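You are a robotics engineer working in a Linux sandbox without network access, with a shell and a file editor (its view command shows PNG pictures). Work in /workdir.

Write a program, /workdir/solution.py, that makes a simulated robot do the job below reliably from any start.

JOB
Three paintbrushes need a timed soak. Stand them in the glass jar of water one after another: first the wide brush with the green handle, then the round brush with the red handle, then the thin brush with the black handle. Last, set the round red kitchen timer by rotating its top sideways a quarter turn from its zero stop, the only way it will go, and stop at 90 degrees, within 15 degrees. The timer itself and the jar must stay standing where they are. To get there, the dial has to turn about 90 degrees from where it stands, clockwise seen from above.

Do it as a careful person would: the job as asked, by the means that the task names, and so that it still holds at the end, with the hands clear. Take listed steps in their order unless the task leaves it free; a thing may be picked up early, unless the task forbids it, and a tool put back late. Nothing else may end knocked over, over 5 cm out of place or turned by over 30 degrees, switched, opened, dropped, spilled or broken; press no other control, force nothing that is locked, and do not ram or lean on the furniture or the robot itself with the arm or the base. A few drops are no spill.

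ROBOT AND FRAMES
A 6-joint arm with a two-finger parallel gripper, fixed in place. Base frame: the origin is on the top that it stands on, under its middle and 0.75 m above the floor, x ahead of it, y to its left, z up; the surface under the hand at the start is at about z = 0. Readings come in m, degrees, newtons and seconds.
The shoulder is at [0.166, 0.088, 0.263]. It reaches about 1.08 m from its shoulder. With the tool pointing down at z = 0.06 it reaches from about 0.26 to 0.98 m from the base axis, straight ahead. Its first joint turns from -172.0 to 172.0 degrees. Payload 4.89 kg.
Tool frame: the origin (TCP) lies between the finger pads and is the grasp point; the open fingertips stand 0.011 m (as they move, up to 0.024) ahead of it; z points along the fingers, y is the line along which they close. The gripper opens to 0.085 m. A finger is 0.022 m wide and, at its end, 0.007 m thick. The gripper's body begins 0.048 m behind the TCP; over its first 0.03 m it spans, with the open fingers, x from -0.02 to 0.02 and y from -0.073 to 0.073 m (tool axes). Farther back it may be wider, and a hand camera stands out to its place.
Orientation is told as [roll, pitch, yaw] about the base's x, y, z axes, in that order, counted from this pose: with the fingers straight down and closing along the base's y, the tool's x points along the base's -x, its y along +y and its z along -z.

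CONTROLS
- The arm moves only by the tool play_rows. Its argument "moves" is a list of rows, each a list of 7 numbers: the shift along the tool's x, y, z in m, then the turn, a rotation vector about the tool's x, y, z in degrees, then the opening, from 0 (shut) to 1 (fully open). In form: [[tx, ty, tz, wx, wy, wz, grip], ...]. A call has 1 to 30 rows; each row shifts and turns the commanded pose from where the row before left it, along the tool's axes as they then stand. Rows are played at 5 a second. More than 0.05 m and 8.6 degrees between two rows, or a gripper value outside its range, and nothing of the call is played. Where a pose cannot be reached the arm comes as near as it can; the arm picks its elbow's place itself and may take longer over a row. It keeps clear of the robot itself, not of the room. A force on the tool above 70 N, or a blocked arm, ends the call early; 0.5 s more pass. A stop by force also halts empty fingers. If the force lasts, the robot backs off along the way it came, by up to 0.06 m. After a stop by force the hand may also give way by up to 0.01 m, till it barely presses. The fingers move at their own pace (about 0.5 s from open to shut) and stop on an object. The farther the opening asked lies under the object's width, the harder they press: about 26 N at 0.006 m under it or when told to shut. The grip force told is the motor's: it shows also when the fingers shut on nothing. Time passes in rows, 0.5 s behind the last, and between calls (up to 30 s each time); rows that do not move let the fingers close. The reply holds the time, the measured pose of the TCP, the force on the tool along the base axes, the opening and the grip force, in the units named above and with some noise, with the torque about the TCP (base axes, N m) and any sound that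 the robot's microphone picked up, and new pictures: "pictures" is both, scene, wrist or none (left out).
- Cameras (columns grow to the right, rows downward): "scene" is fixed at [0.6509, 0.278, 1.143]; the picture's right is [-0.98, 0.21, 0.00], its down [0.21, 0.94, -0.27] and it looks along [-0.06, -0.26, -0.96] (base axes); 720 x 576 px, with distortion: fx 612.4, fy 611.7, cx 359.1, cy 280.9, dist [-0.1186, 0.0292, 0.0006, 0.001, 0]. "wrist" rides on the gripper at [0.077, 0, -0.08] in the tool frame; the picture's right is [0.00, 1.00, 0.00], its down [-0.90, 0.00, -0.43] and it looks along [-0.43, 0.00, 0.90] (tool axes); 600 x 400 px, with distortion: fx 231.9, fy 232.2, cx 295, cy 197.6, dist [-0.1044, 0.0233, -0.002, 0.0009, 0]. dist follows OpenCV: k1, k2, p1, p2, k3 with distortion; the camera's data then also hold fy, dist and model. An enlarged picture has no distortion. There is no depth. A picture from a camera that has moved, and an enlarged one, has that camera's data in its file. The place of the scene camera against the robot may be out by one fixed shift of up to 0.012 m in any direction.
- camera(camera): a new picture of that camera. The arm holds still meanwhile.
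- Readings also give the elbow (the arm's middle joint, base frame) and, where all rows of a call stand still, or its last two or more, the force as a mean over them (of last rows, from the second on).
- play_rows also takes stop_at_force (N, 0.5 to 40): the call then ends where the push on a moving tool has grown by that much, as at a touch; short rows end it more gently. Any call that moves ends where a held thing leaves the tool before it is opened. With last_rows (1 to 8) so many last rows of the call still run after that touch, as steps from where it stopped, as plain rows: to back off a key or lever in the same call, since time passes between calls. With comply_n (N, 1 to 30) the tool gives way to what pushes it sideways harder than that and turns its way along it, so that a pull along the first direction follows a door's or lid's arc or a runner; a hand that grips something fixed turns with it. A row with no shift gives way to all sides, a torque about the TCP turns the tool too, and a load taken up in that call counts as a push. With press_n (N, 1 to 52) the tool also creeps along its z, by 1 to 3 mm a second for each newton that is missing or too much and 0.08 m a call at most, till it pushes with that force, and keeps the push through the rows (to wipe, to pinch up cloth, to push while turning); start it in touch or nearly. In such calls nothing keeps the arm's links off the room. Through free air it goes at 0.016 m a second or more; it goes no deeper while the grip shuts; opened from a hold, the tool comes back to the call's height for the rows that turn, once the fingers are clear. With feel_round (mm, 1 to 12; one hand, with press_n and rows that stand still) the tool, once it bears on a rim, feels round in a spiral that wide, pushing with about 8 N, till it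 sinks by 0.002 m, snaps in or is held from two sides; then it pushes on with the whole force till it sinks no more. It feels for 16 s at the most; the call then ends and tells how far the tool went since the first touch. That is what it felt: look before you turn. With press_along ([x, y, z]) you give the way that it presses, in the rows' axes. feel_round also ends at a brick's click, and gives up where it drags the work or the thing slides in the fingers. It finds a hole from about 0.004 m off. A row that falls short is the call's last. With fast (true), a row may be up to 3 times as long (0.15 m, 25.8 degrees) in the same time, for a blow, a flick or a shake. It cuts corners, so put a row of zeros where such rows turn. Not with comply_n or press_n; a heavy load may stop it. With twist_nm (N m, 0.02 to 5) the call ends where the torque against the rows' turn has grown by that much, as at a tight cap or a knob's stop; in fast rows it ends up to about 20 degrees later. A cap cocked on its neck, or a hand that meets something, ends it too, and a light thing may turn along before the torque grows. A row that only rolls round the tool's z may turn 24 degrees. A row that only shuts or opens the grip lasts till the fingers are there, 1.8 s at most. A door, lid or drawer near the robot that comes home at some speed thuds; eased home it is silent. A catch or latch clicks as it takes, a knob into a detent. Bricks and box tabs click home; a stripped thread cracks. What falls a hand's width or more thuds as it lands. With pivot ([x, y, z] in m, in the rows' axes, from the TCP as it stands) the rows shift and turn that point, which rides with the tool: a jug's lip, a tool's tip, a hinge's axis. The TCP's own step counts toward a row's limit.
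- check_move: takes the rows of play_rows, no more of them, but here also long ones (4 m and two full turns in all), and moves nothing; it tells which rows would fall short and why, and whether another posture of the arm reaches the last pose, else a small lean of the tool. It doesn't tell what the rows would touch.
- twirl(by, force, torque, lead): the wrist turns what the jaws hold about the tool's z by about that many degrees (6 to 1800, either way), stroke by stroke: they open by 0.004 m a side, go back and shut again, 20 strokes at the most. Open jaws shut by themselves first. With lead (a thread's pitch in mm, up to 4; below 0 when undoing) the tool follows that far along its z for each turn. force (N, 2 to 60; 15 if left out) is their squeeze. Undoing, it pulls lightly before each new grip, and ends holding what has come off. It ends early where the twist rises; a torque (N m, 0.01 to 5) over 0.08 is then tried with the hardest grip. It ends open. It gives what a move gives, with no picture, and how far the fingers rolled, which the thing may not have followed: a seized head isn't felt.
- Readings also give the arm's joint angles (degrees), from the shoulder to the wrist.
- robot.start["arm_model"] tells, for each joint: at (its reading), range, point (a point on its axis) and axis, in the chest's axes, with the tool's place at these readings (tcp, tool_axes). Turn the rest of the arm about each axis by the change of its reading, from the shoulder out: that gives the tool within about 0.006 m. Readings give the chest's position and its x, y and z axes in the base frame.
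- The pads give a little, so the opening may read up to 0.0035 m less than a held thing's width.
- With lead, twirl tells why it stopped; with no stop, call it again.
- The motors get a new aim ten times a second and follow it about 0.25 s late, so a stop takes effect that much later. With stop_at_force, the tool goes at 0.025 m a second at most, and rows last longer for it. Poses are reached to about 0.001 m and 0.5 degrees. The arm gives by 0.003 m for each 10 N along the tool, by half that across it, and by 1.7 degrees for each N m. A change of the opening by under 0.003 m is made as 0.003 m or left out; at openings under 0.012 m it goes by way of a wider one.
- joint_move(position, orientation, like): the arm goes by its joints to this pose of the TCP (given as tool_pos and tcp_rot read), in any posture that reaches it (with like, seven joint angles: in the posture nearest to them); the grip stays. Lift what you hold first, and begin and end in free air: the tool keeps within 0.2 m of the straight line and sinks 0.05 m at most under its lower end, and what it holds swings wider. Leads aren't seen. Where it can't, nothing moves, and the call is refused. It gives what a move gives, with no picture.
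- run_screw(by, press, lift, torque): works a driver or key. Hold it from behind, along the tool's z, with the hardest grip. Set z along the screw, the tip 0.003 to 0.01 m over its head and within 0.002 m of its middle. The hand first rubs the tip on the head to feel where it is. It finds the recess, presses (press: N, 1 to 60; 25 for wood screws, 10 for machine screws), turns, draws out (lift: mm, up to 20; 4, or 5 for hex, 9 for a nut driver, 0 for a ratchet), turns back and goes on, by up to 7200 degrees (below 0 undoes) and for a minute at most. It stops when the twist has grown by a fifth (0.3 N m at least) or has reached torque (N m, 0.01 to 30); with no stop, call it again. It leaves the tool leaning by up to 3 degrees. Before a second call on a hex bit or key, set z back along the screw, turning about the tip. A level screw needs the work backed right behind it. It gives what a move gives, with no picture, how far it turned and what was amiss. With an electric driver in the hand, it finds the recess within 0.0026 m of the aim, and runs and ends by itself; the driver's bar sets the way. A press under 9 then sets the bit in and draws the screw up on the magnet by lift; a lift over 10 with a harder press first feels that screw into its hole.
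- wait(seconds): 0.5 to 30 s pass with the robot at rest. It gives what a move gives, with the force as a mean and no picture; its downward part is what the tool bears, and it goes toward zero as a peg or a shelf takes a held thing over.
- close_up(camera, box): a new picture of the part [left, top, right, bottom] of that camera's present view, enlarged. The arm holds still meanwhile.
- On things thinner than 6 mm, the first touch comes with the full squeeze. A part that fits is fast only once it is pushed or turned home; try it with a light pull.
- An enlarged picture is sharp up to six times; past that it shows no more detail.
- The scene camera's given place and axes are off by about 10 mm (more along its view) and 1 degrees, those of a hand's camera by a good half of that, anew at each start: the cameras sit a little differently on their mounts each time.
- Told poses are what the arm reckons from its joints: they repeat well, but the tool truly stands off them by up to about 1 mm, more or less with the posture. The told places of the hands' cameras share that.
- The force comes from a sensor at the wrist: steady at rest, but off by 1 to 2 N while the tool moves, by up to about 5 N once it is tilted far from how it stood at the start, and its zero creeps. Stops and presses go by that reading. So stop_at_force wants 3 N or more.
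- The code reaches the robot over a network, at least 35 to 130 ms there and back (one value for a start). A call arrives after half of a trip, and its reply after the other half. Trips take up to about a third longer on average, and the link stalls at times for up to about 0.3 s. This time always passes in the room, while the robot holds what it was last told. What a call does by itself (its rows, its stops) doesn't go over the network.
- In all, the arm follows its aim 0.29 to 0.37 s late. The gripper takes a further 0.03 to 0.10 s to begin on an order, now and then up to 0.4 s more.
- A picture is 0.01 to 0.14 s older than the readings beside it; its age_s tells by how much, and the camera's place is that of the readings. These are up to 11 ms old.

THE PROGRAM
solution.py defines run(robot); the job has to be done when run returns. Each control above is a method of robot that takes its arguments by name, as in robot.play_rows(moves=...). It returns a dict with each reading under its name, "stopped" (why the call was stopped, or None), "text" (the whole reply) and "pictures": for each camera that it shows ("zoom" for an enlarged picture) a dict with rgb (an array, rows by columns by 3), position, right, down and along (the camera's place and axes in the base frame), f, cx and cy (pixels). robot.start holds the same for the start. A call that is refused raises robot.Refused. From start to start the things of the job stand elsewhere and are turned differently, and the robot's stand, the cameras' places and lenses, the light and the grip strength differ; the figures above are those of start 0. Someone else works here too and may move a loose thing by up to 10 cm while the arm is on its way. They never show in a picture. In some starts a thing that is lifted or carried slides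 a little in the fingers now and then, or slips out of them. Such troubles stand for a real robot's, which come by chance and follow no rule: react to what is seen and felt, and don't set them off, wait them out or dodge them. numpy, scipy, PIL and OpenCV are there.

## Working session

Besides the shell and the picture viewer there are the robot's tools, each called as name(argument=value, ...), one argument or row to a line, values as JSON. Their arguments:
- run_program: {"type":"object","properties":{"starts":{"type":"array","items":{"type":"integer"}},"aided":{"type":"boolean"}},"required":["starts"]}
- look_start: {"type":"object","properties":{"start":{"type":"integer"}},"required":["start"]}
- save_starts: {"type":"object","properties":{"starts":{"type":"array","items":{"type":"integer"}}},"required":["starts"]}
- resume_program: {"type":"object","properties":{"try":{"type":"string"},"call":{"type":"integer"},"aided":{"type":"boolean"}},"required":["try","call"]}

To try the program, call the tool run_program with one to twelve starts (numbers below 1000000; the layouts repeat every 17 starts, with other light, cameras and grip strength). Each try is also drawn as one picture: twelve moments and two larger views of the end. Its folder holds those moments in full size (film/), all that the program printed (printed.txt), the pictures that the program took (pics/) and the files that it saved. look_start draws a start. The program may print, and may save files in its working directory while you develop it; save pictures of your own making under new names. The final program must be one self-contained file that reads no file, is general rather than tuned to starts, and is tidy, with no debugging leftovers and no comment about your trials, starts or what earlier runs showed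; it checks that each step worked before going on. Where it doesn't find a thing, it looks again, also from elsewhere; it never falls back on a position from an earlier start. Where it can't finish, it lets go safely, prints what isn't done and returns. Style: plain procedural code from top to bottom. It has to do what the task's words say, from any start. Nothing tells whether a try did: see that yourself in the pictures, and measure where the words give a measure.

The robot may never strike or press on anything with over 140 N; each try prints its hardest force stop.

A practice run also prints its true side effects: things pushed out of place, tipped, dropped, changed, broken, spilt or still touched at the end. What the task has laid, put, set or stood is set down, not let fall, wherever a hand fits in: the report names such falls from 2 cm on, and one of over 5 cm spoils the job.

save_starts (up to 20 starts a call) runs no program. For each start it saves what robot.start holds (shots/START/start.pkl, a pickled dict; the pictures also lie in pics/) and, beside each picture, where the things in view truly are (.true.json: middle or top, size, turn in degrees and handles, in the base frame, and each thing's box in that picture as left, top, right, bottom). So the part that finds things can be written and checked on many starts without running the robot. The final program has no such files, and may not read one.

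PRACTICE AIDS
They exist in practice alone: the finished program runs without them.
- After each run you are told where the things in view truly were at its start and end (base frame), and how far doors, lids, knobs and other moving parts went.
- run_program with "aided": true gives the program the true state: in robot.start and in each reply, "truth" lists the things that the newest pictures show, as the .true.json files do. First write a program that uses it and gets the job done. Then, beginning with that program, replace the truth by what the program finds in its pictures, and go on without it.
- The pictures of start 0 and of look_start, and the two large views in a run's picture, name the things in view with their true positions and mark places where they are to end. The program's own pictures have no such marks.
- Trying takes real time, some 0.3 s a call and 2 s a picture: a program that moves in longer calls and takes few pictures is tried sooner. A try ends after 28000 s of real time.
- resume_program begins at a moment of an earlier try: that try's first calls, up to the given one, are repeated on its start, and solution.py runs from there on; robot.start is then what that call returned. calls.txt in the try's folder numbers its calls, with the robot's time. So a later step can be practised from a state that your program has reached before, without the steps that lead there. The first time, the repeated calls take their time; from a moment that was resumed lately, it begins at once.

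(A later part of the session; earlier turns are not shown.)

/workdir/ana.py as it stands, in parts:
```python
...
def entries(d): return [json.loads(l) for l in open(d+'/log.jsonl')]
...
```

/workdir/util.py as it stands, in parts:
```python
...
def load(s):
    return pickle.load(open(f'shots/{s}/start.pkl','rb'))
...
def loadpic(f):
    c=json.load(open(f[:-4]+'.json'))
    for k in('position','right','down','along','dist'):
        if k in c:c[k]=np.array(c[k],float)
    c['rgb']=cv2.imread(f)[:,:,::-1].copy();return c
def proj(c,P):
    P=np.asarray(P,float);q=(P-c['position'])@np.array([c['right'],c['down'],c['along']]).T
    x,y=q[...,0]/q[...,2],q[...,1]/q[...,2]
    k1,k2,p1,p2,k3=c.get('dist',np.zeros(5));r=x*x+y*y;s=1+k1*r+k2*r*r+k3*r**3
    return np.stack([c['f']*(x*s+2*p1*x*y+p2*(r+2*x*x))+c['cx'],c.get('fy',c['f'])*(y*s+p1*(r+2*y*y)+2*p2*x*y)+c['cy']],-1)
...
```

```bash
cd /workdir && cat src/40_brush.py src/50_timer.py src/dev_spy.py src/dev_aided.py
```

```text
# ---------------------------------------------------------------- brushes

OPEN_FOR_BRUSH = 0.036
HOVER = 0.075


def grasp_pose(tip, way, grip):
    """Tool pose on a lying brush. `way` points to the bristles; grip is (distance from the tip, slant, camera side)."""
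    reach, slant, side = grip
    cos, sin = np.cos(np.radians(slant)), np.sin(np.radians(slant))
    axes = frame(side * (cos * way + sin * UP), sin * way - cos * UP)
    p = tip - reach * way - PINCH * axes[..., 2]
    p[..., 2] = FINGER_END * cos + FINGER_HALF * abs(sin) + 0.001
    return p, axes


def hover_over(pose):
    p, axes = pose
    return p + HOVER * unit(UP - axes[..., 2]), axes


def grasp_cost(job, tip, way, grip):
    pose = grasp_pose(tip, way, grip)
    return pose_cost(job, *pose, OPEN_FOR_BRUSH) + pose_cost(job, *hover_over(pose), OPEN_FOR_BRUSH)


def standing_grips(colour):
    """Grips from which a brush can be stood in the jar, each with its drawback."""
    length = BRUSH_LENGTH[colour]
    return [((length - 0.047, slant, 1), abs(slant - 30) / 10) for slant in (30, 35, 25, 20)]


def ranked_grips(job, colour):
    """Grips on a lying brush, best first, each with whether it will do for standing the brush up."""
    tip, end = job["lying"][colour]
    choices = [(grip, drawback, True) for grip, drawback in standing_grips(colour)]
    choices += [((reach, slant, side), 8 + abs(slant) / 10 + abs(reach - 0.08) * 40 + (side * slant < 0), False)
                for reach in (0.06, 0.08, 0.1) for slant in range(-40, 41, 10) for side in (1, -1)]
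    costs = [drawback + grasp_cost(job, tip, unit(tip - end), grip) for grip, drawback, _ in choices]
    return [(choices[i][0], choices[i][2]) for i in np.argsort(costs) if np.isfinite(costs[i])]


def holds_brush(job):
    return job["reply"]["finger_gap"] > 0.0015


def hover_over_brush(job, colour):
    """Bring the open hand over a brush and look, until the brush is where the hand is; gives the grip, or None."""
    for _ in range(4):
        tip, end = job["lying"][colour]
        for grip, will_do in ranked_grips(job, colour)[:6]:
            pose = grasp_pose(tip, unit(tip - end), grip)
            if travel(job, hover_over(pose), [pose]):
                break
        else:
            raise Trouble(f"the {colour} brush is out of reach")
        if not look_at_brush(job, colour):
            return None
        if norm(np.subtract(job["lying"][colour], (tip, end))).max() < 0.012:
            return grip, will_do
    return None


def pick_up(job, colour):
    """Take a brush from the table; gives the grip and whether it will do for the jar, or None if it was missed."""
    set_gap(job, OPEN_FOR_BRUSH + 0.02)
    choice = hover_over_brush(job, colour)
    if choice is None:
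        return None
    tip, end = job["lying"][colour]
    p, axes = grasp_pose(tip, unit(tip - end), choice[0])
    job["gap"] = OPEN_FOR_BRUSH
    move(job, [(hover_over((p, axes))[0] * 0.4 + p * 0.6, axes)], 0.02)
    move(job, [(p + 0.008 * UP, axes), (p - 0.006 * UP, axes)], 0.003, stop_at_force=3)
    if job["p"][2] < p[2] + 0.008:
        set_gap(job, 0.0)
    held = (np.array([tip, end]) - job["p"]) @ job["axes"]
    held[:, 1] = 0
    move(job, [hover_over((job["p"], job["axes"]))], 0.015)
    if not holds_brush(job):
        return None
    job["held"] = held
    del job["lying"][colour]
    return choice


def lay_within_reach(job, colour, grip):
    """Lay the held brush on a bare part of the table, turned so that it can be taken up by a better grip."""
    length = BRUSH_LENGTH[colour]
    hull = ConvexHull(np.array(job["table"])[:, :2])
    spans = [np.arange(low, high, 0.02) for low, high in zip(hull.min_bound, hull.max_bound)]
    x, y, angle = (v.ravel() for v in np.meshgrid(*spans, np.arange(0, 360, 15.0)))
    way = heading(angle)
    tips = np.stack([x, y, 0 * x], -1) + way * length / 2
    points = tips[:, None] - np.linspace(0, length, 9)[:, None] * way[:, None]
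    inside = -(points[:, 1:-1, :2] @ hull.equations[:, :2].T + hull.equations[:, 2]).max((1, 2))
    room = np.min([bare_around(job, points), room_to(job, points) - 0.01]
                  + [segment_distance(points, *ends) for ends in job["lying"].values()], (0, 2))
    usable = (inside > -0.005) & (room > 0.02)
    tips, way = tips[usable], way[usable]
    cost = (grasp_cost(job, tips, way, grip) + grasp_cost(job, tips, way, standing_grips(colour)[0][0])
            + 3 * norm(tips - job["p"]) + 3 * np.maximum(1 - room[usable] / 0.06, 0)
            + 3 * np.maximum(1 - inside[usable] / 0.04, 0))
    for i in np.argsort(cost)[:6]:
        p, axes = grasp_pose(tips[i], way[i], grip)
        if np.isfinite(cost[i]) and travel(job, hover_over((p, axes)), [(p, axes)]) or not holds_brush(job):
            break
    else:
        raise Trouble(f"there is no free place to lay the {colour} brush down")
    if holds_brush(job):
        move(job, [(p + 0.025 * UP, axes)], 0.02)
        move(job, [(p - 0.006 * UP, axes)], 0.003, stop_at_force=4)
        shift(job, 0.002 * UP)
        job["lying"][colour] = (tips[i], tips[i] - length * way[i])
    let_go(job)


def let_go(job):
    """Open the fingers a little and draw them off the brush."""
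    set_gap(job, OPEN_FOR_BRUSH - 0.008)
    job["held"] = None
    shift(job, HOVER * unit(UP - 2 * job["axes"][:, 2]), 0.015)


def ranked_entries(job, colour):
    """Ways to put the held brush in the jar, best first: (foot point, direction upward, spin about it)."""
    jar, radius = job["places"]["jar"], BRUSH_RADIUS[colour]
    ring = np.concatenate([np.zeros((1, 3)), heading(np.arange(0, 360, 45.0)) / 2, heading(np.arange(0, 360, 22.5))])
    foot = jar + JAR_FLOOR * UP + np.repeat(ring, len(ring), 0) * (JAR_BORE - 0.011)
    mouth = jar + JAR_HEIGHT * UP + np.tile(ring, (len(ring), 1)) * (JAR_BORE - radius - 0.007)
    rise = unit(mouth - foot)
    points = foot[:, None] + np.linspace(0, 0.2, 41)[:, None] * rise[:, None]
    room = np.min([np.full(len(foot), 0.012)] + [segment_distance(points, *ends).min(1) - radius - BRUSH_RADIUS[other]
                                                  for other, ends in job["standing"].items()], 0)
    lean = np.degrees(np.arccos(rise[:, 2]))
    line_cost = 8 * (1 - room / 0.012) + abs(lean - 16) / 6 + 30 * (norm((foot - jar)[:, :2]) + norm((mouth - jar)[:, :2]))
    best = np.repeat(np.argsort(line_cost)[:150], 24)
    foot, rise, spin = foot[best], rise[best], np.tile(np.arange(0, 360, 15.0), 150)
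    p, axes = entry_pose(job["held"], foot, rise, spin)
    tilt = np.degrees(np.arccos(-axes[:, 2, 2]))
    cost = line_cost[best] + tilt / 10 + np.abs(joints_for(p, axes)[0] - joints_for(job["p"], job["axes"])[0]).max(-1) / 150
    for back, weight in ((0, 1), (0.04, 0.3), (0.17, 0.3)):
        cost += weight * pose_cost(job, p + back * rise, axes, OPEN_FOR_BRUSH - 0.008)
    return [(foot[i], rise[i], spin[i]) for i in np.argsort(cost)[:40] if np.isfinite(cost[i])]


def entry_pose(held, foot, rise, spin):
    """Tool pose that puts the held brush's tip on the foot point with its handle along `rise`."""
    tip, end = held
    down = unit(tip - end)
    in_hand = frame(unit(UP - down[2] * down), down)
    across = heading(spin)
    axes = frame(unit(across - dot(across, rise)[..., None] * rise), -rise) @ in_hand.T
    return foot - axes @ tip, axes


def stand_in_jar(job, colour):
    """Carry the held brush to the jar, lower it until its tip touches the bottom, and let go."""
    look_at_jar(job)
    for foot, rise, spin in ranked_entries(job, colour)[:8]:
        p, axes = entry_pose(job["held"], foot, rise, spin)
        if travel(job, (p + 0.17 * rise, axes), [(p, axes)]) or not holds_brush(job):
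            break
    else:
        raise Trouble(f"there is no way into the jar for the {colour} brush")
    if not holds_brush(job):
        job["held"] = None
        return
    look_at_held(job, colour)
    move(job, [(p + 0.12 * rise, axes)], 0.02)
    move(job, [(p - 0.012 * rise, axes)], 0.004, stop_at_force=3)
    job["depth"] = dot(job["p"] - p, rise)
    shift(job, 0.002 * rise)
    let_go(job)
    shift(job, 0.06 * UP)


# ---------------------------------------------------------------- timer

OPEN_FOR_TIMER = 0.02
TIMER_PRESS = 13.0      # newtons; the push keeps the timer's loose base from turning with its top


def dial_pose(job, facing, slant):
    """Tool pose with both fingertips on the middle of the timer's top."""
    cos, sin = np.cos(np.radians(slant)), np.sin(np.radians(slant))
    axes = frame(cos * heading(facing) + sin * UP, sin * heading(facing) - cos * UP)
    touch = np.array([-np.sign(slant) * FINGER_HALF, 0, FINGER_END])
    return job["places"]["timer"] + TIMER_HEIGHT * UP - axes @ touch, axes


def ranked_strokes(job, angle):
    """Strokes that turn the dial clockwise by the angle or an even part of it, best first: (facings, slant)."""
    now = joints_for(job["p"], job["axes"])[0]
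    found = []
    for parts, slant, first in itertools.product((1, 2, 3), (0, 15, 25, 35, 45), np.arange(0, 360, 10.0)):
        facings = first - np.linspace(0, angle / parts, int(abs(angle) / parts / 5) + 2)
        p, axes = dial_pose(job, facings, slant)
        q = joints_for(p, axes)[0]
        cost = pose_cost(job, p, axes, OPEN_FOR_TIMER, ("timer",)) + pose_cost(job, p + 0.04 * UP, axes, OPEN_FOR_TIMER)
        if np.isfinite(cost).all() and np.abs(np.diff(q, axis=0)).max() < 25:
            found.append((cost.max() + slant / 8 + 2 * parts + np.abs(q[0] - now).max() / 150, facings, slant))
    return [stroke[1:] for stroke in sorted(found, key=lambda f: f[0])]


def twist_dial(job, angle):
    """Press the fingertips on the timer's top and twist it clockwise; gives the angle that the hand went through."""
    job["gap"] = OPEN_FOR_TIMER
    for facings, slant in ranked_strokes(job, angle)[:25]:
        stroke = list(zip(*dial_pose(job, facings, slant)))
        p, axes = stroke[0]
        if travel(job, (p + 0.04 * UP, axes), stroke[:1] + stroke[1::3] + stroke[-1:]):
            break
    else:
        raise Trouble("the timer is out of reach")
    look_at_timer(job)
    p, axes = dial_pose(job, facings[0], slant)
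    move(job, [(p + 0.012 * UP, axes)], 0.015)
    move(job, [(p - 0.006 * UP, axes)], 0.003, stop_at_force=3)
    press = dict(press_n=TIMER_PRESS, press_along=[float(v) for v in axes.T @ -UP])
    play(job, still_rows(job, 6), **press)
    look_at_band(job)
    before = azimuth(job["axes"][:, 1])
    stroke = list(zip(*dial_pose(job, facings, slant)))
    play(job, rows_through(stroke[0], stroke[1:], job["gap"]) + still_rows(job, 2), **press)
    turned = (before - azimuth(job["axes"][:, 1]) + 180) % 360 - 180
    look_at_band(job)
    shift(job, 0.04 * UP, 0.01)
    return turned


# ================= dev logger
import json,sys
NAME={'green':'wide brush','red':'round brush','black':'liner brush'}
KEEP=set(NAME.values())|{'rinse jar','dial','kitchen timer'}
TR={}
LOG=open('log.jsonl','w')
def log(*a): print(json.dumps({'msg':' '.join(str(x) for x in a)}),file=LOG,flush=True)
class Spy:
    def __init__(s,r): s.r=r;s.start=r.start;s.Refused=r.Refused;s.n=0;s.rec('start',{},r.start)
    def rec(s,name,k,rep):
        tr={t['name']:t for t in rep.get('truth',[]) if t['name'] in KEEP};TR.update(tr)
        f=sys._getframe(2);stack=[]
        while f and f.f_code.co_name!='<module>':
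            stack.append(f.f_code.co_name);f=f.f_back
        e={'n':s.n,'call':name,'stack':stack,'rows':len(k.get('moves',[])),'args':{a:b for a,b in k.items() if a!='moves'},'truth':tr,'pics':list(rep.get('pictures',{}))}
        e.update({a:b for a,b in rep.items() if a in('clock','tool_pos','tcp_rot','contact_force','moment','finger_gap','finger_force','stopped','joint angles')})
        known=('clock','tool_pos','tcp_rot','contact_force','moment','finger_','joint','elbow','chest','mean force','every row')
        e['text']=' | '.join(l for l in rep.get('text','').split('\n') if not l.startswith(known))
        print(json.dumps(e,default=lambda o:o.tolist()),file=LOG,flush=True)
    def __getattr__(s,name):
        def f(**k):
            rep=getattr(s.r,name)(**k);s.n+=1;s.rec(name,k,rep);return rep
        return f
def bare_around(job,points): return np.full(points.shape[:-1],0.2)
def true_ends(colour):
    t=TR[NAME[colour]];L=BRUSH_LENGTH[colour];c=np.array(t['centre'])
    s=np.clip((t['foot_top_z'][1]-t['foot_top_z'][0]-2*BRUSH_RADIUS[colour]*.9)/L,0,1)
    if s<.1:s=0
    u=heading(t['yaw'])*np.sqrt(1-s*s)-UP*s
    return c+u*L/2,c-u*L/2
def project(c,P):
    q=(P-c['position'])@np.array([c['right'],c['down'],c['along']]).T
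    x,y=q[...,0]/q[...,2],q[...,1]/q[...,2]
    k1,k2,p1,p2,k3=c.get('dist',np.zeros(5));r=x*x+y*y;s=1+k1*r+k2*r*r+k3*r**3
    return np.stack([c['f']*(x*s+2*p1*x*y+p2*(r+2*x*x))+c['cx'],c.get('fy',c['f'])*(y*s+p1*(r+2*y*y)+2*p2*x*y)+c['cy']],-1)
def zoom(job,cam,name,P,size):
    u=project(cam,P);h=size*cam['f']/norm(P-cam['position']);H,W=cam['rgb'].shape[:2];w=h*W/H
    h=min(h,H/2);w=min(w,W/2);u=np.clip(u,[w,h],[W-w,H-h])
    return job['robot'].close_up(camera=name,box=[int(u[0]-w),int(u[1]-h),int(u[0]+w),int(u[1]+h)])
def wrist(job): return job['robot'].camera(camera='wrist')['pictures']['wrist']
def look_at_brush(job,colour):
    wrist(job); job['lying'][colour]=true_ends(colour);return True
def view(job,c,h,away=None,off=.03):
    f=np.arange(0,360,15.);ax=frame(heading(f),-UP);p=c+h*UP-off*heading(f)
    q=joints_for(p,ax)[0]
    cost=pose_cost(job,p,ax,job['gap'],held=job['held'])+(np.abs(q-joints_for(job['p'],job['axes'])[0]).max(-1)/100 if away is None else 2*dot(heading(f),away))
    for i in np.argsort(cost)[:5]:
        if np.isfinite(cost[i]) and travel(job,(p[i],ax[i])): return True
def look_at_jar(job,away=None):
    if view(job,job['places']['jar'],.29 if job['held'] is not None else .25 if job['standing'] else .2,away):
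        w=wrist(job);job['places']['jar']=at_height(TR['rinse jar']['centre'],0);zoom(job,w,'wrist',job['places']['jar']+.09*UP,.1)
def look_at_held(job,colour):
    job['robot'].close_up(camera='wrist',box=[100,0,490,260])
def look_at_timer(job):
    wrist(job);job['places']['timer']=at_height(TR['dial']['centre'],0)
def look_at_band(job):
    job['robot'].close_up(camera='wrist',box=[225,150,365,244])
def run(robot):
    robot=Spy(robot)
    job=dict(robot=robot,gap=FULL_GAP,held=None,standing={},lying={c:true_ends(c) for c in ORDER},places={'jar':at_height(TR['rinse jar']['centre'],0),'timer':at_height(TR['dial']['centre'],0)})
    job['table']=[e for v in job['lying'].values() for e in v]+list(job['places'].values())
    note(job,robot.start)
    sc=robot.start['pictures']['scene']
    for P in [np.mean(v,0) for v in job['lying'].values()]+[v+.05*UP for v in job['places'].values()]: zoom(job,sc,'scene',P,.125)
    look_at_jar(job);look_at_jar(job,job['axes'][:,0])
    try:
      for colour in ORDER:
        for attempt in range(5):
            ch=pick_up(job,colour);log('picked',colour,ch)
            if ch and not ch[1]:
                lay_within_reach(job,colour,ch[0])
            elif ch:
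                look_at_held(job,colour)
                stand_in_jar(job,colour);log('depth',job.get('depth'))
                job['standing'][colour]=(job['places']['jar'],job['places']['jar']+.15*UP)
                look_at_jar(job);del job['standing'][colour]
            robot.camera(camera='scene')
            t=TR[NAME[colour]]
            if t['centre'][2]>.05:
                job['standing'][colour]=true_ends(colour)
                for c in job['standing']: job['standing'][c]=true_ends(c)
                break
            if t['centre'][2]<-.1: break
            job['lying'][colour]=true_ends(colour)
      left=92
      while left>5:
        left-=twist_dial(job,left);log('left',left)
      for k in range(2):
        if view(job,job['places']['timer'],.1,job['axes'][:,0] if k else None,-.02):
            w=wrist(job);zoom(job,w,'wrist',job['places']['timer']+.035*UP,.04)
    except Trouble as e: print(e)
```

```bash
cd /workdir && cat util.py sheet.py ana.py show.py
```

```text
import pickle,json,cv2,numpy as np
def load(s):
    return pickle.load(open(f'shots/{s}/start.pkl','rb'))
def truth(s):
    T={}
    for c in('wrist','scene'):
        for t in json.load(open(f'shots/{s}/pics/000_{c}.true.json'))['things']: T[t['name']]=t
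    return T
def loadpic(f):
    c=json.load(open(f[:-4]+'.json'))
    for k in('position','right','down','along','dist'):
        if k in c:c[k]=np.array(c[k],float)
    c['rgb']=cv2.imread(f)[:,:,::-1].copy();return c
def proj(c,P):
    P=np.asarray(P,float);q=(P-c['position'])@np.array([c['right'],c['down'],c['along']]).T
    x,y=q[...,0]/q[...,2],q[...,1]/q[...,2]
    k1,k2,p1,p2,k3=c.get('dist',np.zeros(5));r=x*x+y*y;s=1+k1*r+k2*r*r+k3*r**3
    return np.stack([c['f']*(x*s+2*p1*x*y+p2*(r+2*x*x))+c['cx'],c.get('fy',c['f'])*(y*s+p1*(r+2*y*y)+2*p2*x*y)+c['cy']],-1)
def ortho(c,x0,x1,y0,y1,res,z=0):
    X,Y=np.meshgrid(np.arange(x0,x1,res),np.arange(y1,y0,-res))
    uv=proj(c,np.stack([X,Y,0*X+z],-1)).astype(np.float32)
    return cv2.remap(c['rgb'],uv[...,0],uv[...,1],cv2.INTER_LINEAR)
import sys,cv2,numpy as np
def sheet(files,out,cols=3,w=600):
    ims=[]
    for f in files:
        im=cv2.imread(f) if isinstance(f,str) else f
        h=int(im.shape[0]*w/im.shape[1]); im=cv2.resize(im,(w,h),interpolation=cv2.INTER_AREA if im.shape[1]>w else cv2.INTER_CUBIC)
        if isinstance(f,str): cv2.putText(im,f.split('/')[-1][:-4],(4,16),0,.5,(0,255,255),1)
        ims.append(im)
    H=max(i.shape[0] for i in ims)
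    ims=[np.pad(i,((0,H-i.shape[0]),(0,0),(0,0))) for i in ims]
    while len(ims)%cols: ims.append(ims[0]*0)
    cv2.imwrite(out,np.vstack([np.hstack(ims[i:i+cols]) for i in range(0,len(ims),cols)]))
if __name__=='__main__':
    sheet(sys.argv[4:],sys.argv[1],int(sys.argv[2]),int(sys.argv[3]))
import json,sys,glob,numpy as np
from scipy.spatial.transform import Rotation
def entries(d): return [json.loads(l) for l in open(d+'/log.jsonl')]
def axes(e): return Rotation.from_euler('xyz',e['tcp_rot'],degrees=True).as_matrix()@np.diag([-1.,1,-1])
def summary(d):
    E=entries(d);last={};out=[];held=None;nchk=0
    for e in E:
        if 'msg' in e:
            m=e['msg'].replace('np.float64','')
            out.append(m[:60] if not m.startswith('depth') else 'd%.1f'%(1000*float(m.split()[1])) if 'None' not in m else '');continue
        if e['call']=='check_move':
            nchk+=bool(e['text']);continue
        e['text']=' | '.join(x for x in e['text'].split(' | ') if not x.startswith('stops so far'))
        if e['text'] and 'changed by as much' not in e['text'] and e['call']=='play_rows': out.append(f"[{e['n']} {e['stack'][2:4]} {e['text'][:90]}]")
        if 'tool_pos' not in e: continue
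        for n,t in e['truth'].items():
            c=np.array(t['centre']);ih=(c-e['tool_pos'])@axes(e)
            if n in last:
                c0,ih0,g0=last[n]
                closed=g0<.015 and e['finger_gap']<.015 and np.linalg.norm(ih0)<.1 and 'brush' in n and abs(ih0[1])<.006
                if closed and np.linalg.norm(ih-ih0)>.004: out.append(f"<{e['n']} {e['stack'][2]} SLIP {n[:5]} {np.round(ih0*1000).astype(int).tolist()}>{np.round(ih*1000).astype(int).tolist()} z{c[2]} g{e['finger_gap']} f{e['finger_force']}>")
                elif g0>=.015 and np.linalg.norm(c-c0)>.008 and n!='dial': out.append(f"<{e['n']} {e['stack'][2:4]} MOVED {n[:5]} {np.round((c-c0)*1000).astype(int).tolist()} dist {np.linalg.norm(ih):.2f}>")
            last[n]=(c,ih,e['finger_gap'])
    print(d[5:],'rej',nchk,';'.join(out).replace(', ',',').replace('picked ','').replace("'",''))
if __name__=='__main__':
    for d in sys.argv[1:]: summary(d.rstrip('/'))
import sys
from ana import *
d=sys.argv[1];a,b=int(sys.argv[2]),int(sys.argv[3]);nm=sys.argv[4] if len(sys.argv)>4 else 'zzz'
for e in entries(d):
    if 'n' in e and a<=e['n']<=b:
        if 'tool_pos' not in e: 
            if e['call']=='check_move' and e['text']: print(e['n'],e['text'][:150])
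            continue
        ex=''
        for n,t in e['truth'].items():
            if n.startswith(nm): ex+=f" ih{np.round((np.array(t['centre'])-e['tool_pos'])@axes(e)*1000).astype(int).tolist()} y{t.get('yaw')} t{t.get('tilt')} {t.get('foot_top_z')}"
        print(str((e['n'],[s for s in e['stack'] if s not in('play','move')][0],e['rows'],e['clock'],e['tool_pos'],e['tcp_rot'],'F',e['contact_force'],e['finger_gap'],e['finger_force'],(e['stopped'] or '')[11:48],ex)).replace(', ',',').replace("'",''))
```

```bash
cd /workdir && ls runs/010_start10/pics | head -80; cat shots/0/pics/000_scene.true.json | python3 -c "
import json,sys
d=json.load(sys.stdin)
print(d.keys())
for t in d['things']: print(t)
"; cat runs/010_start10/pics/*002*.json | head -50
```

```text
000_scene.json
000_scene.png
000_wrist.json
000_wrist.png
001_zoom.json
001_zoom.png
002_zoom.json
002_zoom.png
003_zoom.json
003_zoom.png
004_zoom.json
004_zoom.png
005_zoom.json
005_zoom.png
008_wrist.json
008_wrist.png
009_zoom.json
009_zoom.png
014_wrist.json
014_wrist.png
015_zoom.json
015_zoom.png
021_wrist.json
021_wrist.png
037_scene.json
037_scene.png
041_wrist.json
041_wrist.png
048_zoom.json
048_zoom.png
051_wrist.json
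051_wrist.png
052_zoom.json
052_zoom.png
056_zoom.json
056_zoom.png
067_wrist.json
067_wrist.png
068_zoom.json
068_zoom.png
069_scene.json
069_scene.png
074_wrist.json
074_wrist.png
080_zoom.json
080_zoom.png
084_wrist.json
084_wrist.png
085_zoom.json
085_zoom.png
088_zoom.json
088_zoom.png
101_wrist.json
101_wrist.png
102_zoom.json
102_zoom.png
103_scene.json
103_scene.png
109_wrist.json
109_wrist.png
115_zoom.json
115_zoom.png
118_wrist.json
118_wrist.png
119_zoom.json
119_zoom.png
123_zoom.json
123_zoom.png
135_wrist.json
135_wrist.png
136_zoom.json
136_zoom.png
137_scene.json
137_scene.png
142_wrist.json
142_wrist.png
146_zoom.json
146_zoom.png
148_zoom.json
148_zoom.png
dict_keys(['time_s', 'things'])
{'name': 'wide brush', 'centre': [0.644, 0.054, 0.006], 'size': [0.185, 0.012, 0.012], 'yaw': -138.0, 'tilt': 2, 'foot_top_z': [-0.003, 0.014], 'box': [310, 300, 368, 377]}
{'name': 'rinse jar', 'centre': [0.487, 0.074, 0.046], 'size': [0.076, 0.076, 0.092], 'yaw': -53.0, 'tilt': 0, 'foot_top_z': [0.0, 0.092], 'box': [402, 302, 446, 351]}
{'name': 'round brush', 'centre': [0.982, 0.06, 0.004], 'size': [0.175, 0.009, 0.009], 'yaw': 161.0, 'tilt': 1, 'foot_top_z': [-0.002, 0.011], 'box': [124, 371, 211, 385]}
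{'name': 'liner brush', 'centre': [0.562, -0.095, 0.002], 'size': [0.175, 0.005, 0.005], 'yaw': -138.0, 'tilt': 1, 'foot_top_z': [-0.001, 0.006], 'box': [339, 226, 389, 292]}
{'name': 'dial', 'centre': [0.29, -0.001, 0.048], 'moves': 'turns', 'axis': [0.0, 0.0, -1.0], 'pivot': [0.29, -0.001, 0.039], 'now': 0.0, 'shut_open': [0.0, 355.0], 'box': [496, 251, 530, 284]}
{'name': 'wheel head', 'centre': [0.42, -0.235, 0.039], 'handles': [[0.42, -0.147, 0.04]], 'moves': 'turns', 'axis': [0.0, 0.0, 1.0], 'pivot': [0.42, -0.235, 0.031], 'now': -0.0, 'shut_open': [0.0, 360.0], 'box': [374, 133, 464, 216]}
{'name': 'gesso pump', 'centre': [0.735, -0.359, 0.173], 'handles': [[0.735, -0.37, 0.184]], 'moves': 'slides', 'axis': [0.0, 0.0, -1.0], 'now': -0.0, 'shut_open': [0.0, 0.013], 'box': [233, 102, 251, 148]}
{'name': 'black-tipped pen cap', 'centre': [0.448, -0.356, 0.005], 'size': [0.011, 0.014, 0.038], 'yaw': -6.0, 'tilt': 90, 'foot_top_z': [0.0, 0.011], 'box': [381, 128, 400, 136]}
{'name': 'black-tipped pen', 'centre': [0.503, -0.359, 0.005], 'size': [0.01, 0.011, 0.134], 'yaw': -5.0, 'tilt': 90, 'foot_top_z': [0.0, 0.01], 'box': [334, 132, 382, 142]}
{'name': 'sponge', 'centre': [0.37, -0.41, 0.016], 'corners': [[0.331, -0.447, 0.003], [0.419, -0.432, 0.003], [0.409, -0.373, 0.003], [0.321, -0.388, 0.017]], 'top_z': 0.032, 'box': [395, 80, 446, 124]}
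{'name': 'practice canvas board', 'centre': [0.605, -0.235, 0.002], 'size': [0.15, 0.15, 0.004], 'yaw': -176.0, 'tilt': 0, 'foot_top_z': [0.0, 0.004], 'box': [286, 158, 375, 241]}
{'name': 'white paint pot lid', 'centre': [0.52, -0.475, 0.029], 'size': [0.046, 0.046, 0.01], 'yaw': -180.0, 'tilt': 0, 'foot_top_z': [0.024, 0.034], 'box': [335, 75, 357, 97]}
{'name': 'yellow paint pot lid', 'centre': [0.445, -0.495, 0.029], 'size': [0.046, 0.046, 0.01], 'yaw': -180.0, 'tilt': 0, 'foot_top_z': [0.024, 0.034], 'box': [367, 62, 388, 82]}
{'name': 'stirring stick', 'centre': [0.58, -0.408, 0.003], 'size': [0.14, 0.006, 0.006], 'yaw': 3.0, 'tilt': 0, 'foot_top_z': [0.0, 0.006], 'box': [293, 115, 357, 132]}
{'name': 'white paint pot', 'centre': [0.52, -0.475, 0.016], 'size': [0.042, 0.042, 0.032], 'yaw': -180.0, 'tilt': 0, 'foot_top_z': [0.0, 0.032], 'box': [336, 91, 356, 101]}
{'name': 'yellow paint pot', 'centre': [0.445, -0.495, 0.016], 'size': [0.042, 0.042, 0.032], 'yaw': -180.0, 'tilt': 0, 'foot_top_z': [0.0, 0.032], 'box': [368, 78, 387, 87]}
{"position": [0.6697, -0.2099, 1.0917], "right": [-0.5348, 0.845, 0.0], "down": [0.8078, 0.5113, -0.2933], "along": [-0.2478, -0.1569, -0.956], "f": 2521.6, "cx": 724.6, "cy": -22.0, "age_s": 0.101}
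```

```bash
cd /workdir && python3 sheet.py tmp/a.png 3 640 shots/{0,1,2,3,4,5}/pics/000_scene.png
```

```text
(no output)
```

View /workdir/tmp/a.png

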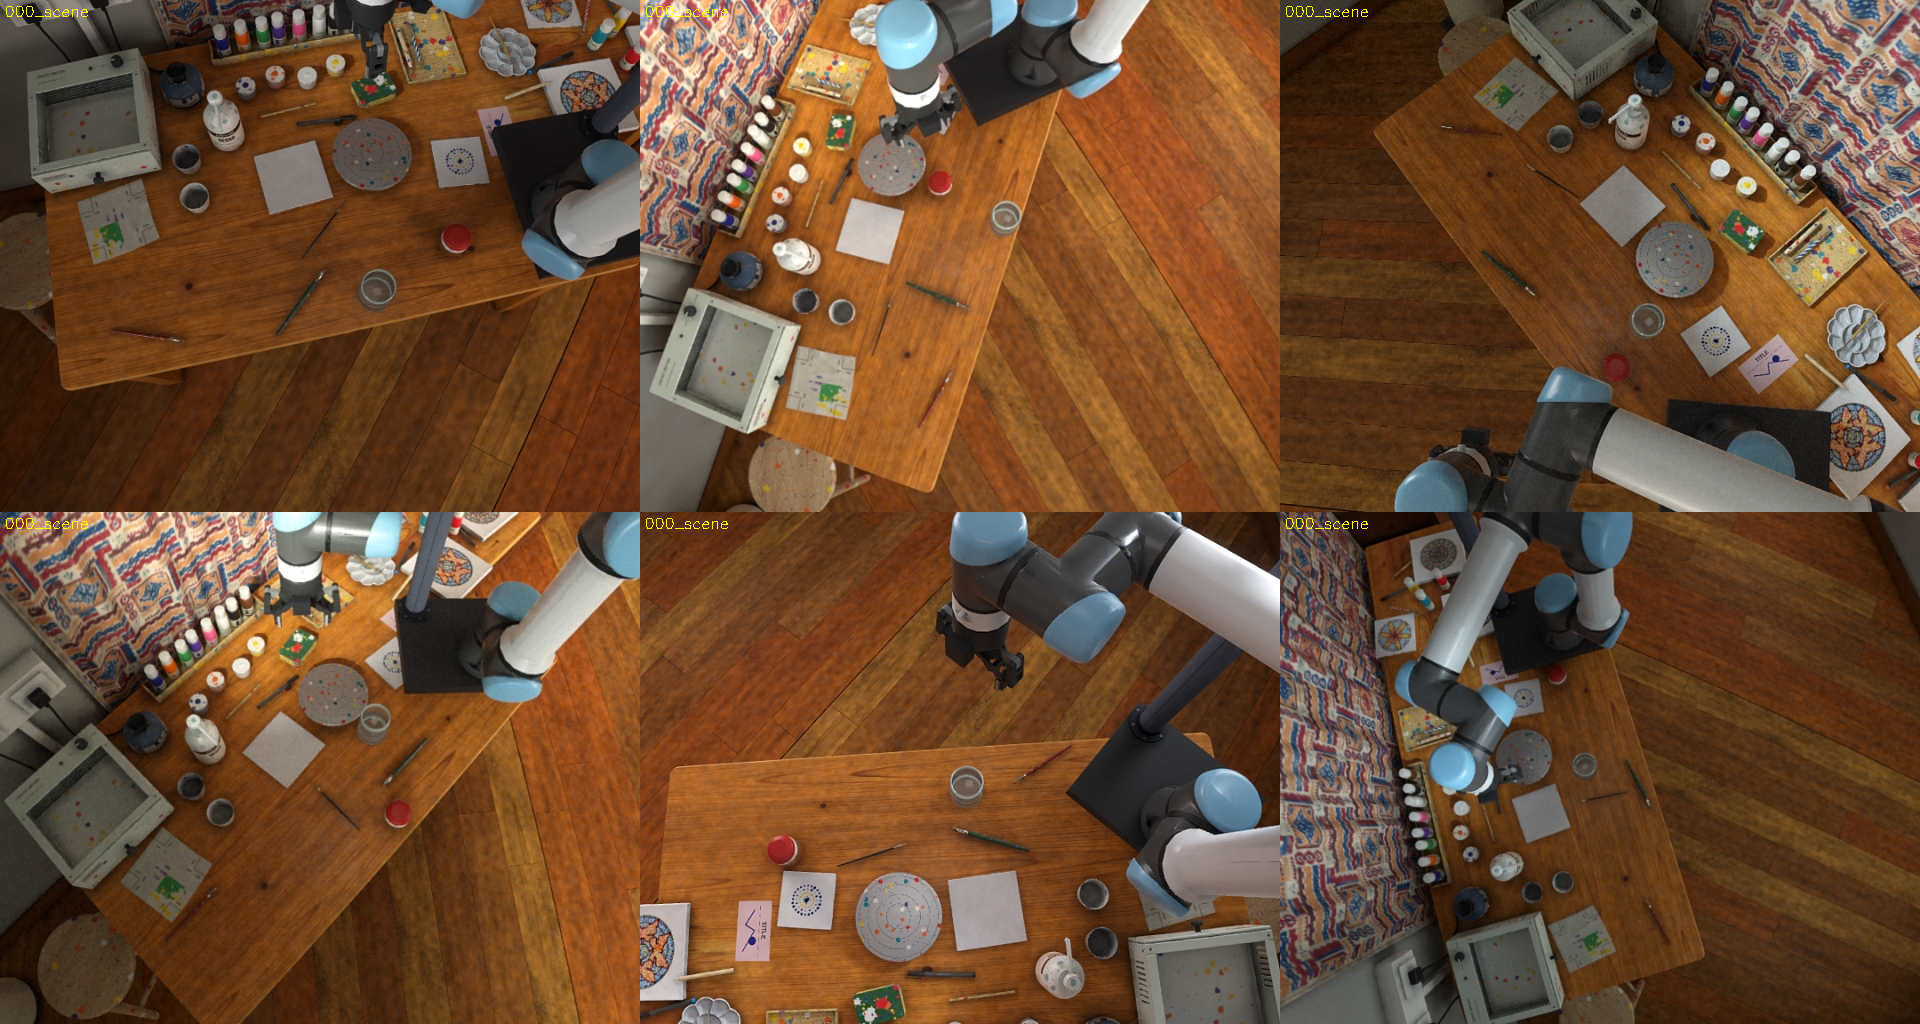

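```bash
cd /workdir && cd runs/010_start10/pics && python3 ../../../sheet.py ../../../tmp/a.png 4 480 001_zoom.png 002_zoom.png 003_zoom.png 004_zoom.png 005_zoom.png 008_wrist.png 009_zoom.png 021_wrist.png 041_wrist.png 048_zoom.png 051_wrist.png 056_zoom.png 068_zoom.png 074_wrist.png 102_zoom.png 109_wrist.png 115_zoom.png 136_zoom.png 142_wrist.png 146_zoom.png; python3 -c "
import cv2
for f in ['001_zoom','009_zoom','048_zoom','146_zoom']: print(cv2.imread(f+'.png').shape)"
```

```text
(579, 720, 3)
(396, 600, 3)
(396, 600, 3)
(396, 600, 3)
```

View /workdir/tmp/a.png

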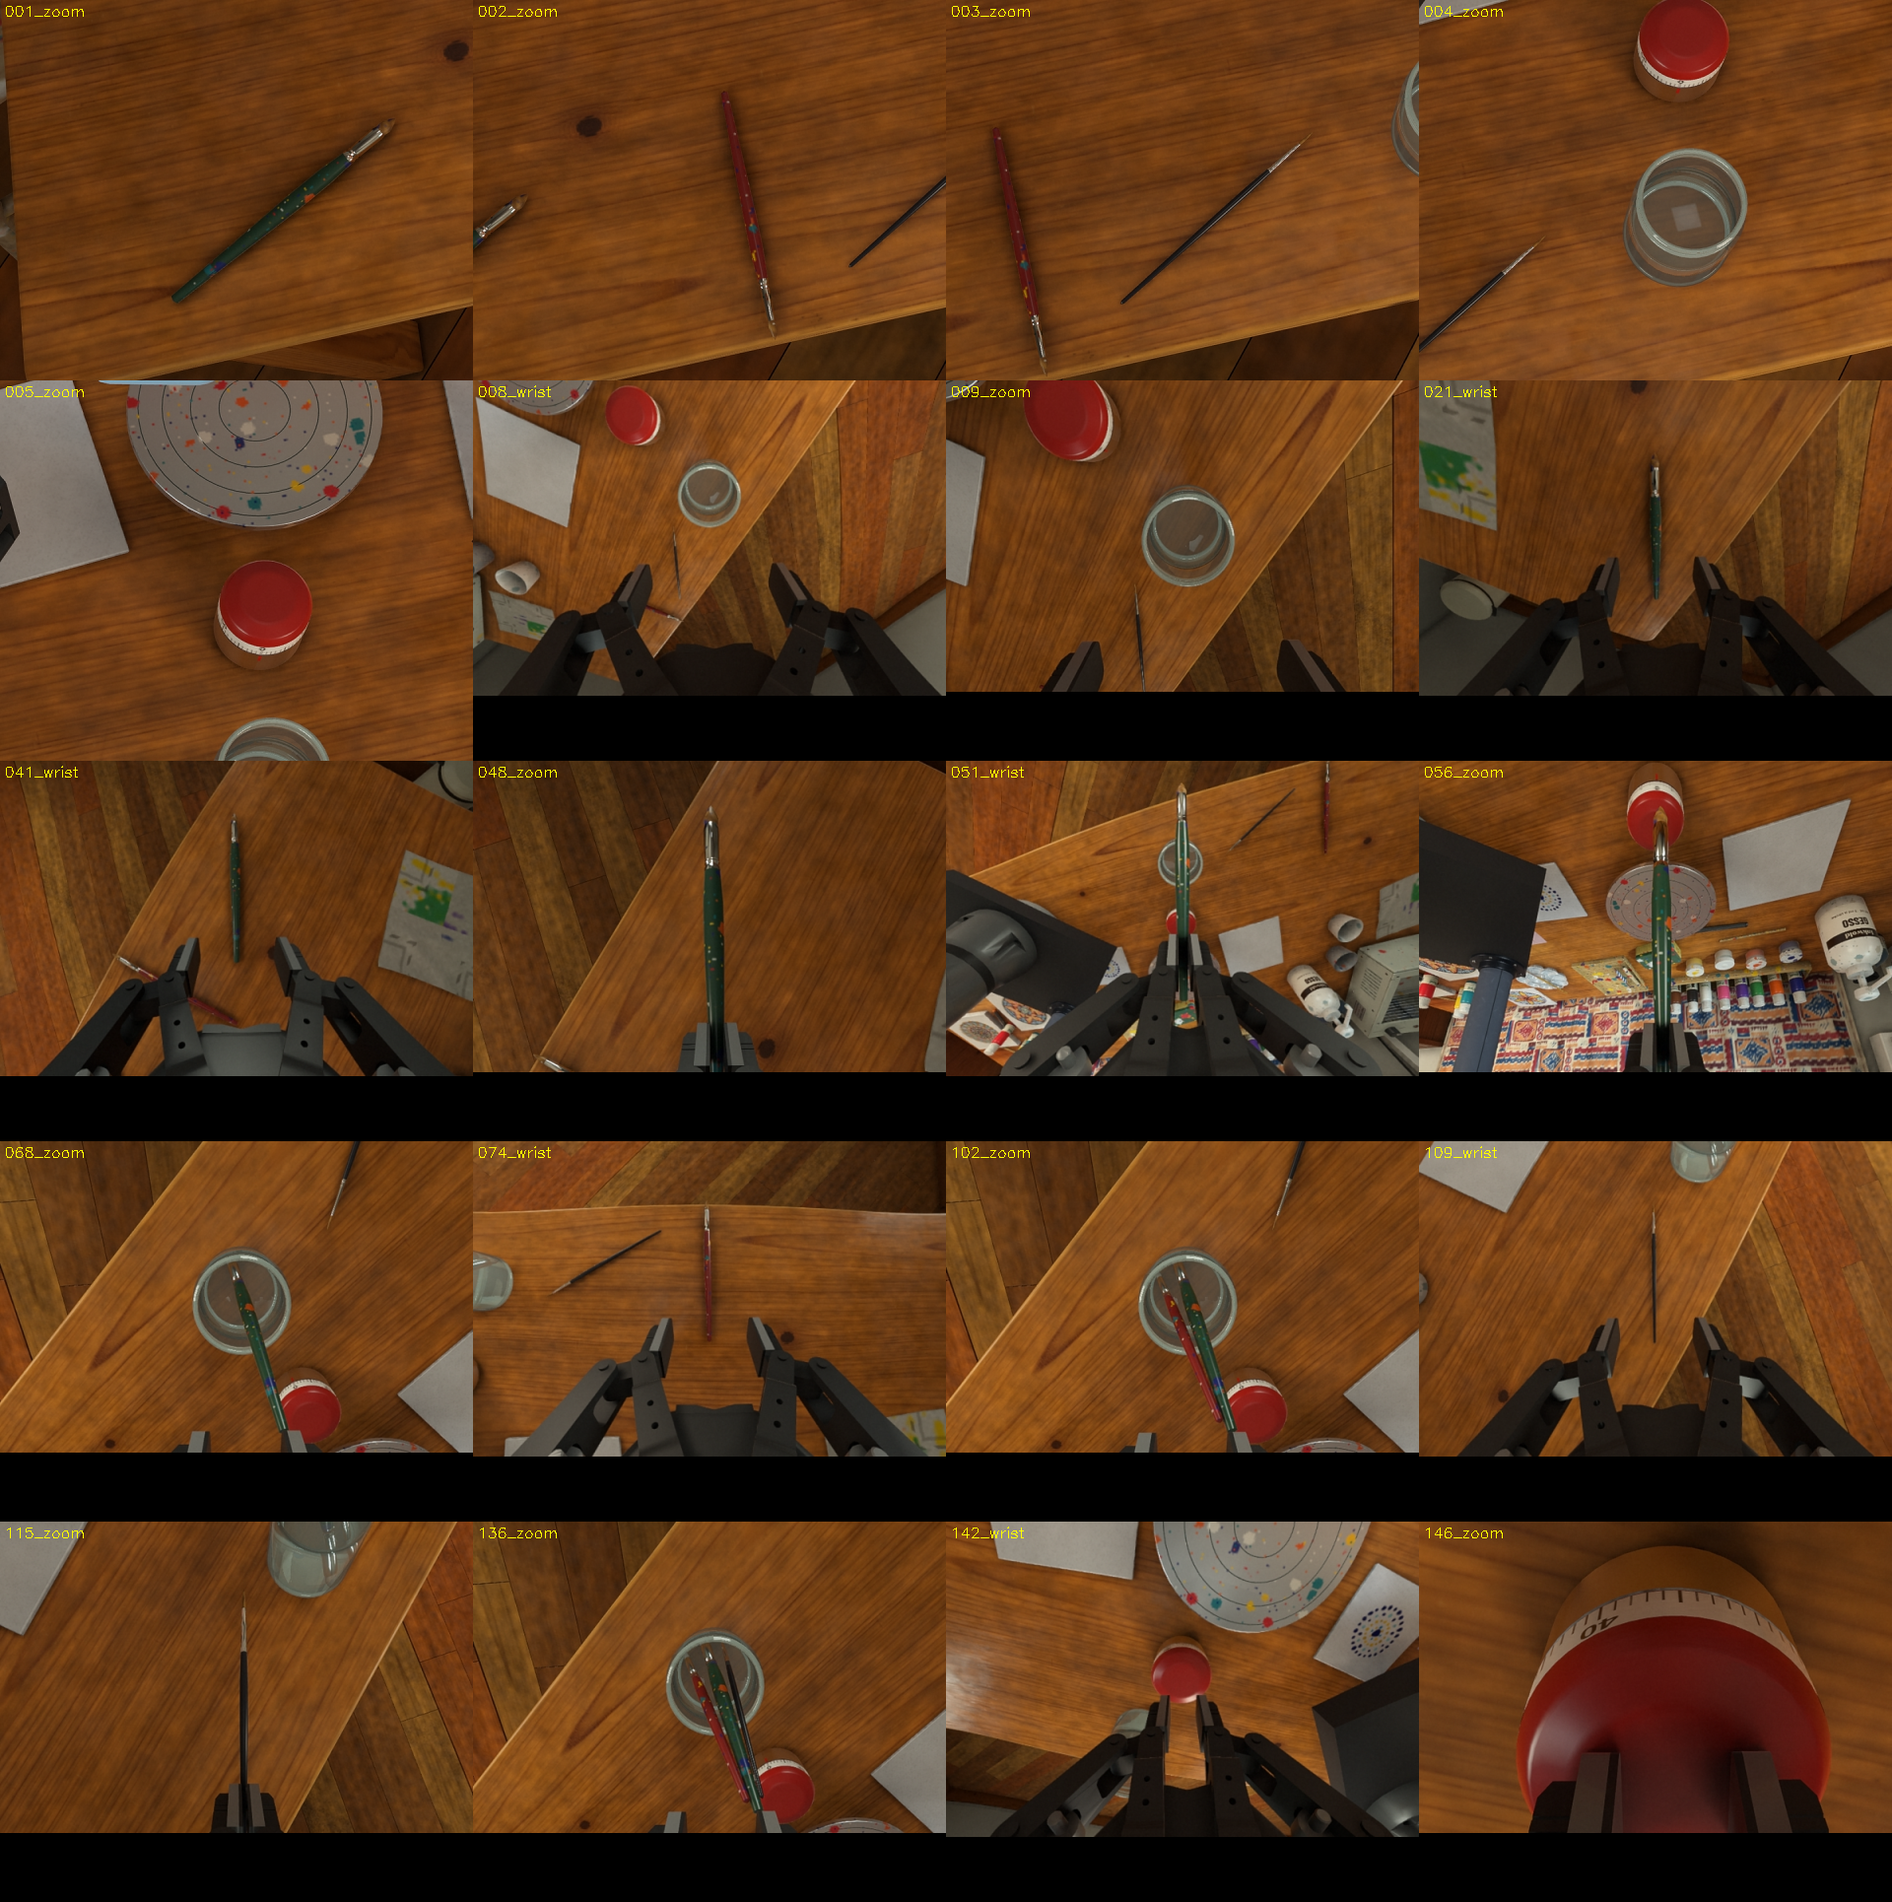

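save_starts(
  starts=[34,35,36,37,38,39,40,41,42,43,44,45,46,47,48,49,50,51,52,53],
)

```text
shots/34: start.pkl, pics/000_scene.true.json, pics/000_wrist.true.json
shots/35: start.pkl, pics/000_scene.true.json, pics/000_wrist.true.json
shots/36: start.pkl, pics/000_scene.true.json, pics/000_wrist.true.json
shots/37: start.pkl, pics/000_scene.true.json, pics/000_wrist.true.json
shots/38: start.pkl, pics/000_scene.true.json, pics/000_wrist.true.json
shots/39: start.pkl, pics/000_scene.true.json, pics/000_wrist.true.json
shots/40: start.pkl, pics/000_scene.true.json, pics/000_wrist.true.json
shots/41: start.pkl, pics/000_scene.true.json, pics/000_wrist.true.json
shots/42: start.pkl, pics/000_scene.true.json, pics/000_wrist.true.json
shots/43: start.pkl, pics/000_scene.true.json, pics/000_wrist.true.json
shots/44: start.pkl, pics/000_scene.true.json, pics/000_wrist.true.json
shots/45: start.pkl, pics/000_scene.true.json, pics/000_wrist.true.json
shots/46: start.pkl, pics/000_scene.true.json, pics/000_wrist.true.json
shots/47: start.pkl, pics/000_scene.true.json, pics/000_wrist.true.json
shots/48: start.pkl, pics/000_scene.true.json, pics/000_wrist.true.json
shots/49: start.pkl, pics/000_scene.true.json, pics/000_wrist.true.json
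shots/50: start.pkl, pics/000_scene.true.json, pics/000_wrist.true.json
shots/51: start.pkl, pics/000_scene.true.json, pics/000_wrist.true.json
shots/52: start.pkl, pics/000_scene.true.json, pics/000_wrist.true.json
shots/53: start.pkl, pics/000_scene.true.json, pics/000_wrist.true.json
```

save_starts(
  starts=[54,55,56,57,58,59,60,61,62,63,64,65,66,67,68,69,70,71,72,73],
)

```text
shots/54: start.pkl, pics/000_scene.true.json, pics/000_wrist.true.json
shots/55: start.pkl, pics/000_scene.true.json, pics/000_wrist.true.json
shots/56: start.pkl, pics/000_scene.true.json, pics/000_wrist.true.json
shots/57: start.pkl, pics/000_scene.true.json, pics/000_wrist.true.json
shots/58: start.pkl, pics/000_scene.true.json, pics/000_wrist.true.json
shots/59: start.pkl, pics/000_scene.true.json, pics/000_wrist.true.json
shots/60: start.pkl, pics/000_scene.true.json, pics/000_wrist.true.json
shots/61: start.pkl, pics/000_scene.true.json, pics/000_wrist.true.json
shots/62: start.pkl, pics/000_scene.true.json, pics/000_wrist.true.json
shots/63: start.pkl, pics/000_scene.true.json, pics/000_wrist.true.json
shots/64: start.pkl, pics/000_scene.true.json, pics/000_wrist.true.json
shots/65: start.pkl, pics/000_scene.true.json, pics/000_wrist.true.json
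shots/66: start.pkl, pics/000_scene.true.json, pics/000_wrist.true.json
shots/67: start.pkl, pics/000_scene.true.json, pics/000_wrist.true.json
shots/68: start.pkl, pics/000_scene.true.json, pics/000_wrist.true.json
shots/69: start.pkl, pics/000_scene.true.json, pics/000_wrist.true.json
shots/70: start.pkl, pics/000_scene.true.json, pics/000_wrist.true.json
shots/71: start.pkl, pics/000_scene.true.json, pics/000_wrist.true.json
shots/72: start.pkl, pics/000_scene.true.json, pics/000_wrist.true.json
shots/73: start.pkl, pics/000_scene.true.json, pics/000_wrist.true.json
```

```bash
cd /workdir && cat > data.py <<'EOF'
"""dev: pictures of a run with the truth known at that time"""
import json,glob,os,numpy as np,cv2
from util import *
from ana import entries,axes
NAME={'green':'wide brush','red':'round brush','black':'liner brush'}
LEN={'green':.185,'red':.175,'black':.175};RAD={'green':.006,'red':.0045,'black':.0025}
def ends(t,c):
    L=LEN[c];m=np.array(t['centre']);s=np.clip((t['foot_top_z'][1]-t['foot_top_z'][0]-2*RAD[c]*.9)/L,0,1)
    if s<.1:s=0
    a=np.radians(t['yaw']);u=np.array([np.cos(a),np.sin(a),0])*np.sqrt(1-s*s)-np.array([0,0,s])
    return m+u*L/2,m-u*L/2
def pictures(d):
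    """yield (entry, kind, file, truth so far, last entry with pose)"""
    files=sorted(glob.glob(d+'/pics/*.png'));i=0;T={};pose=None
    for e in entries(d):
        if 'n' not in e: continue
        T=dict(T,**e['truth'])
        if 'tool_pos' in e: pose=e
        for k in sorted(e['pics']):
            yield e,k,files[i],T,pose
            i+=1
EOF
cat > tmp/strips.py <<'EOF'
import sys;sys.path.insert(0,'.')
from data import *
rows=[]
for c,i in(('green',1),('red',2),('black',3)):
  for d in sorted(glob.glob('runs/010_*')):
    P=list(pictures(d));T={}
    for p in P[::-1]: T.update(p[3])
    T.update(P[6][3])
    pic=loadpic(d+f'/pics/00{i}_zoom.png');tip,end=ends(T[NAME[c]],c);u=(end-tip)/LEN[c];v=np.cross([0,0,1],u)
    s,t=np.meshgrid(np.arange(-.03,.22,.0002),np.arange(-.03,.03,.0002))
    uv=proj(pic,tip+s[...,None]*u+t[...,None]*v).astype(np.float32)
    im=cv2.remap(pic['rgb'],uv[...,0],uv[...,1],cv2.INTER_CUBIC)
    g=im[:,400:900,:2].astype(float).sum(2).mean(1);k=int(np.clip(np.argmin(cv2.GaussianBlur(g[:,None],(1,0),0,sigmaY=8)),45,255))
    im=im[k-45:k+45].copy()
    for x in range(0,1250,50): im[:6,x]=255
    rows.append(im[:,:,::-1])
cv2.imwrite('tmp/a.png',np.vstack(rows))
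EOF
python3 tmp/strips.py
```

```text
(no output)
```

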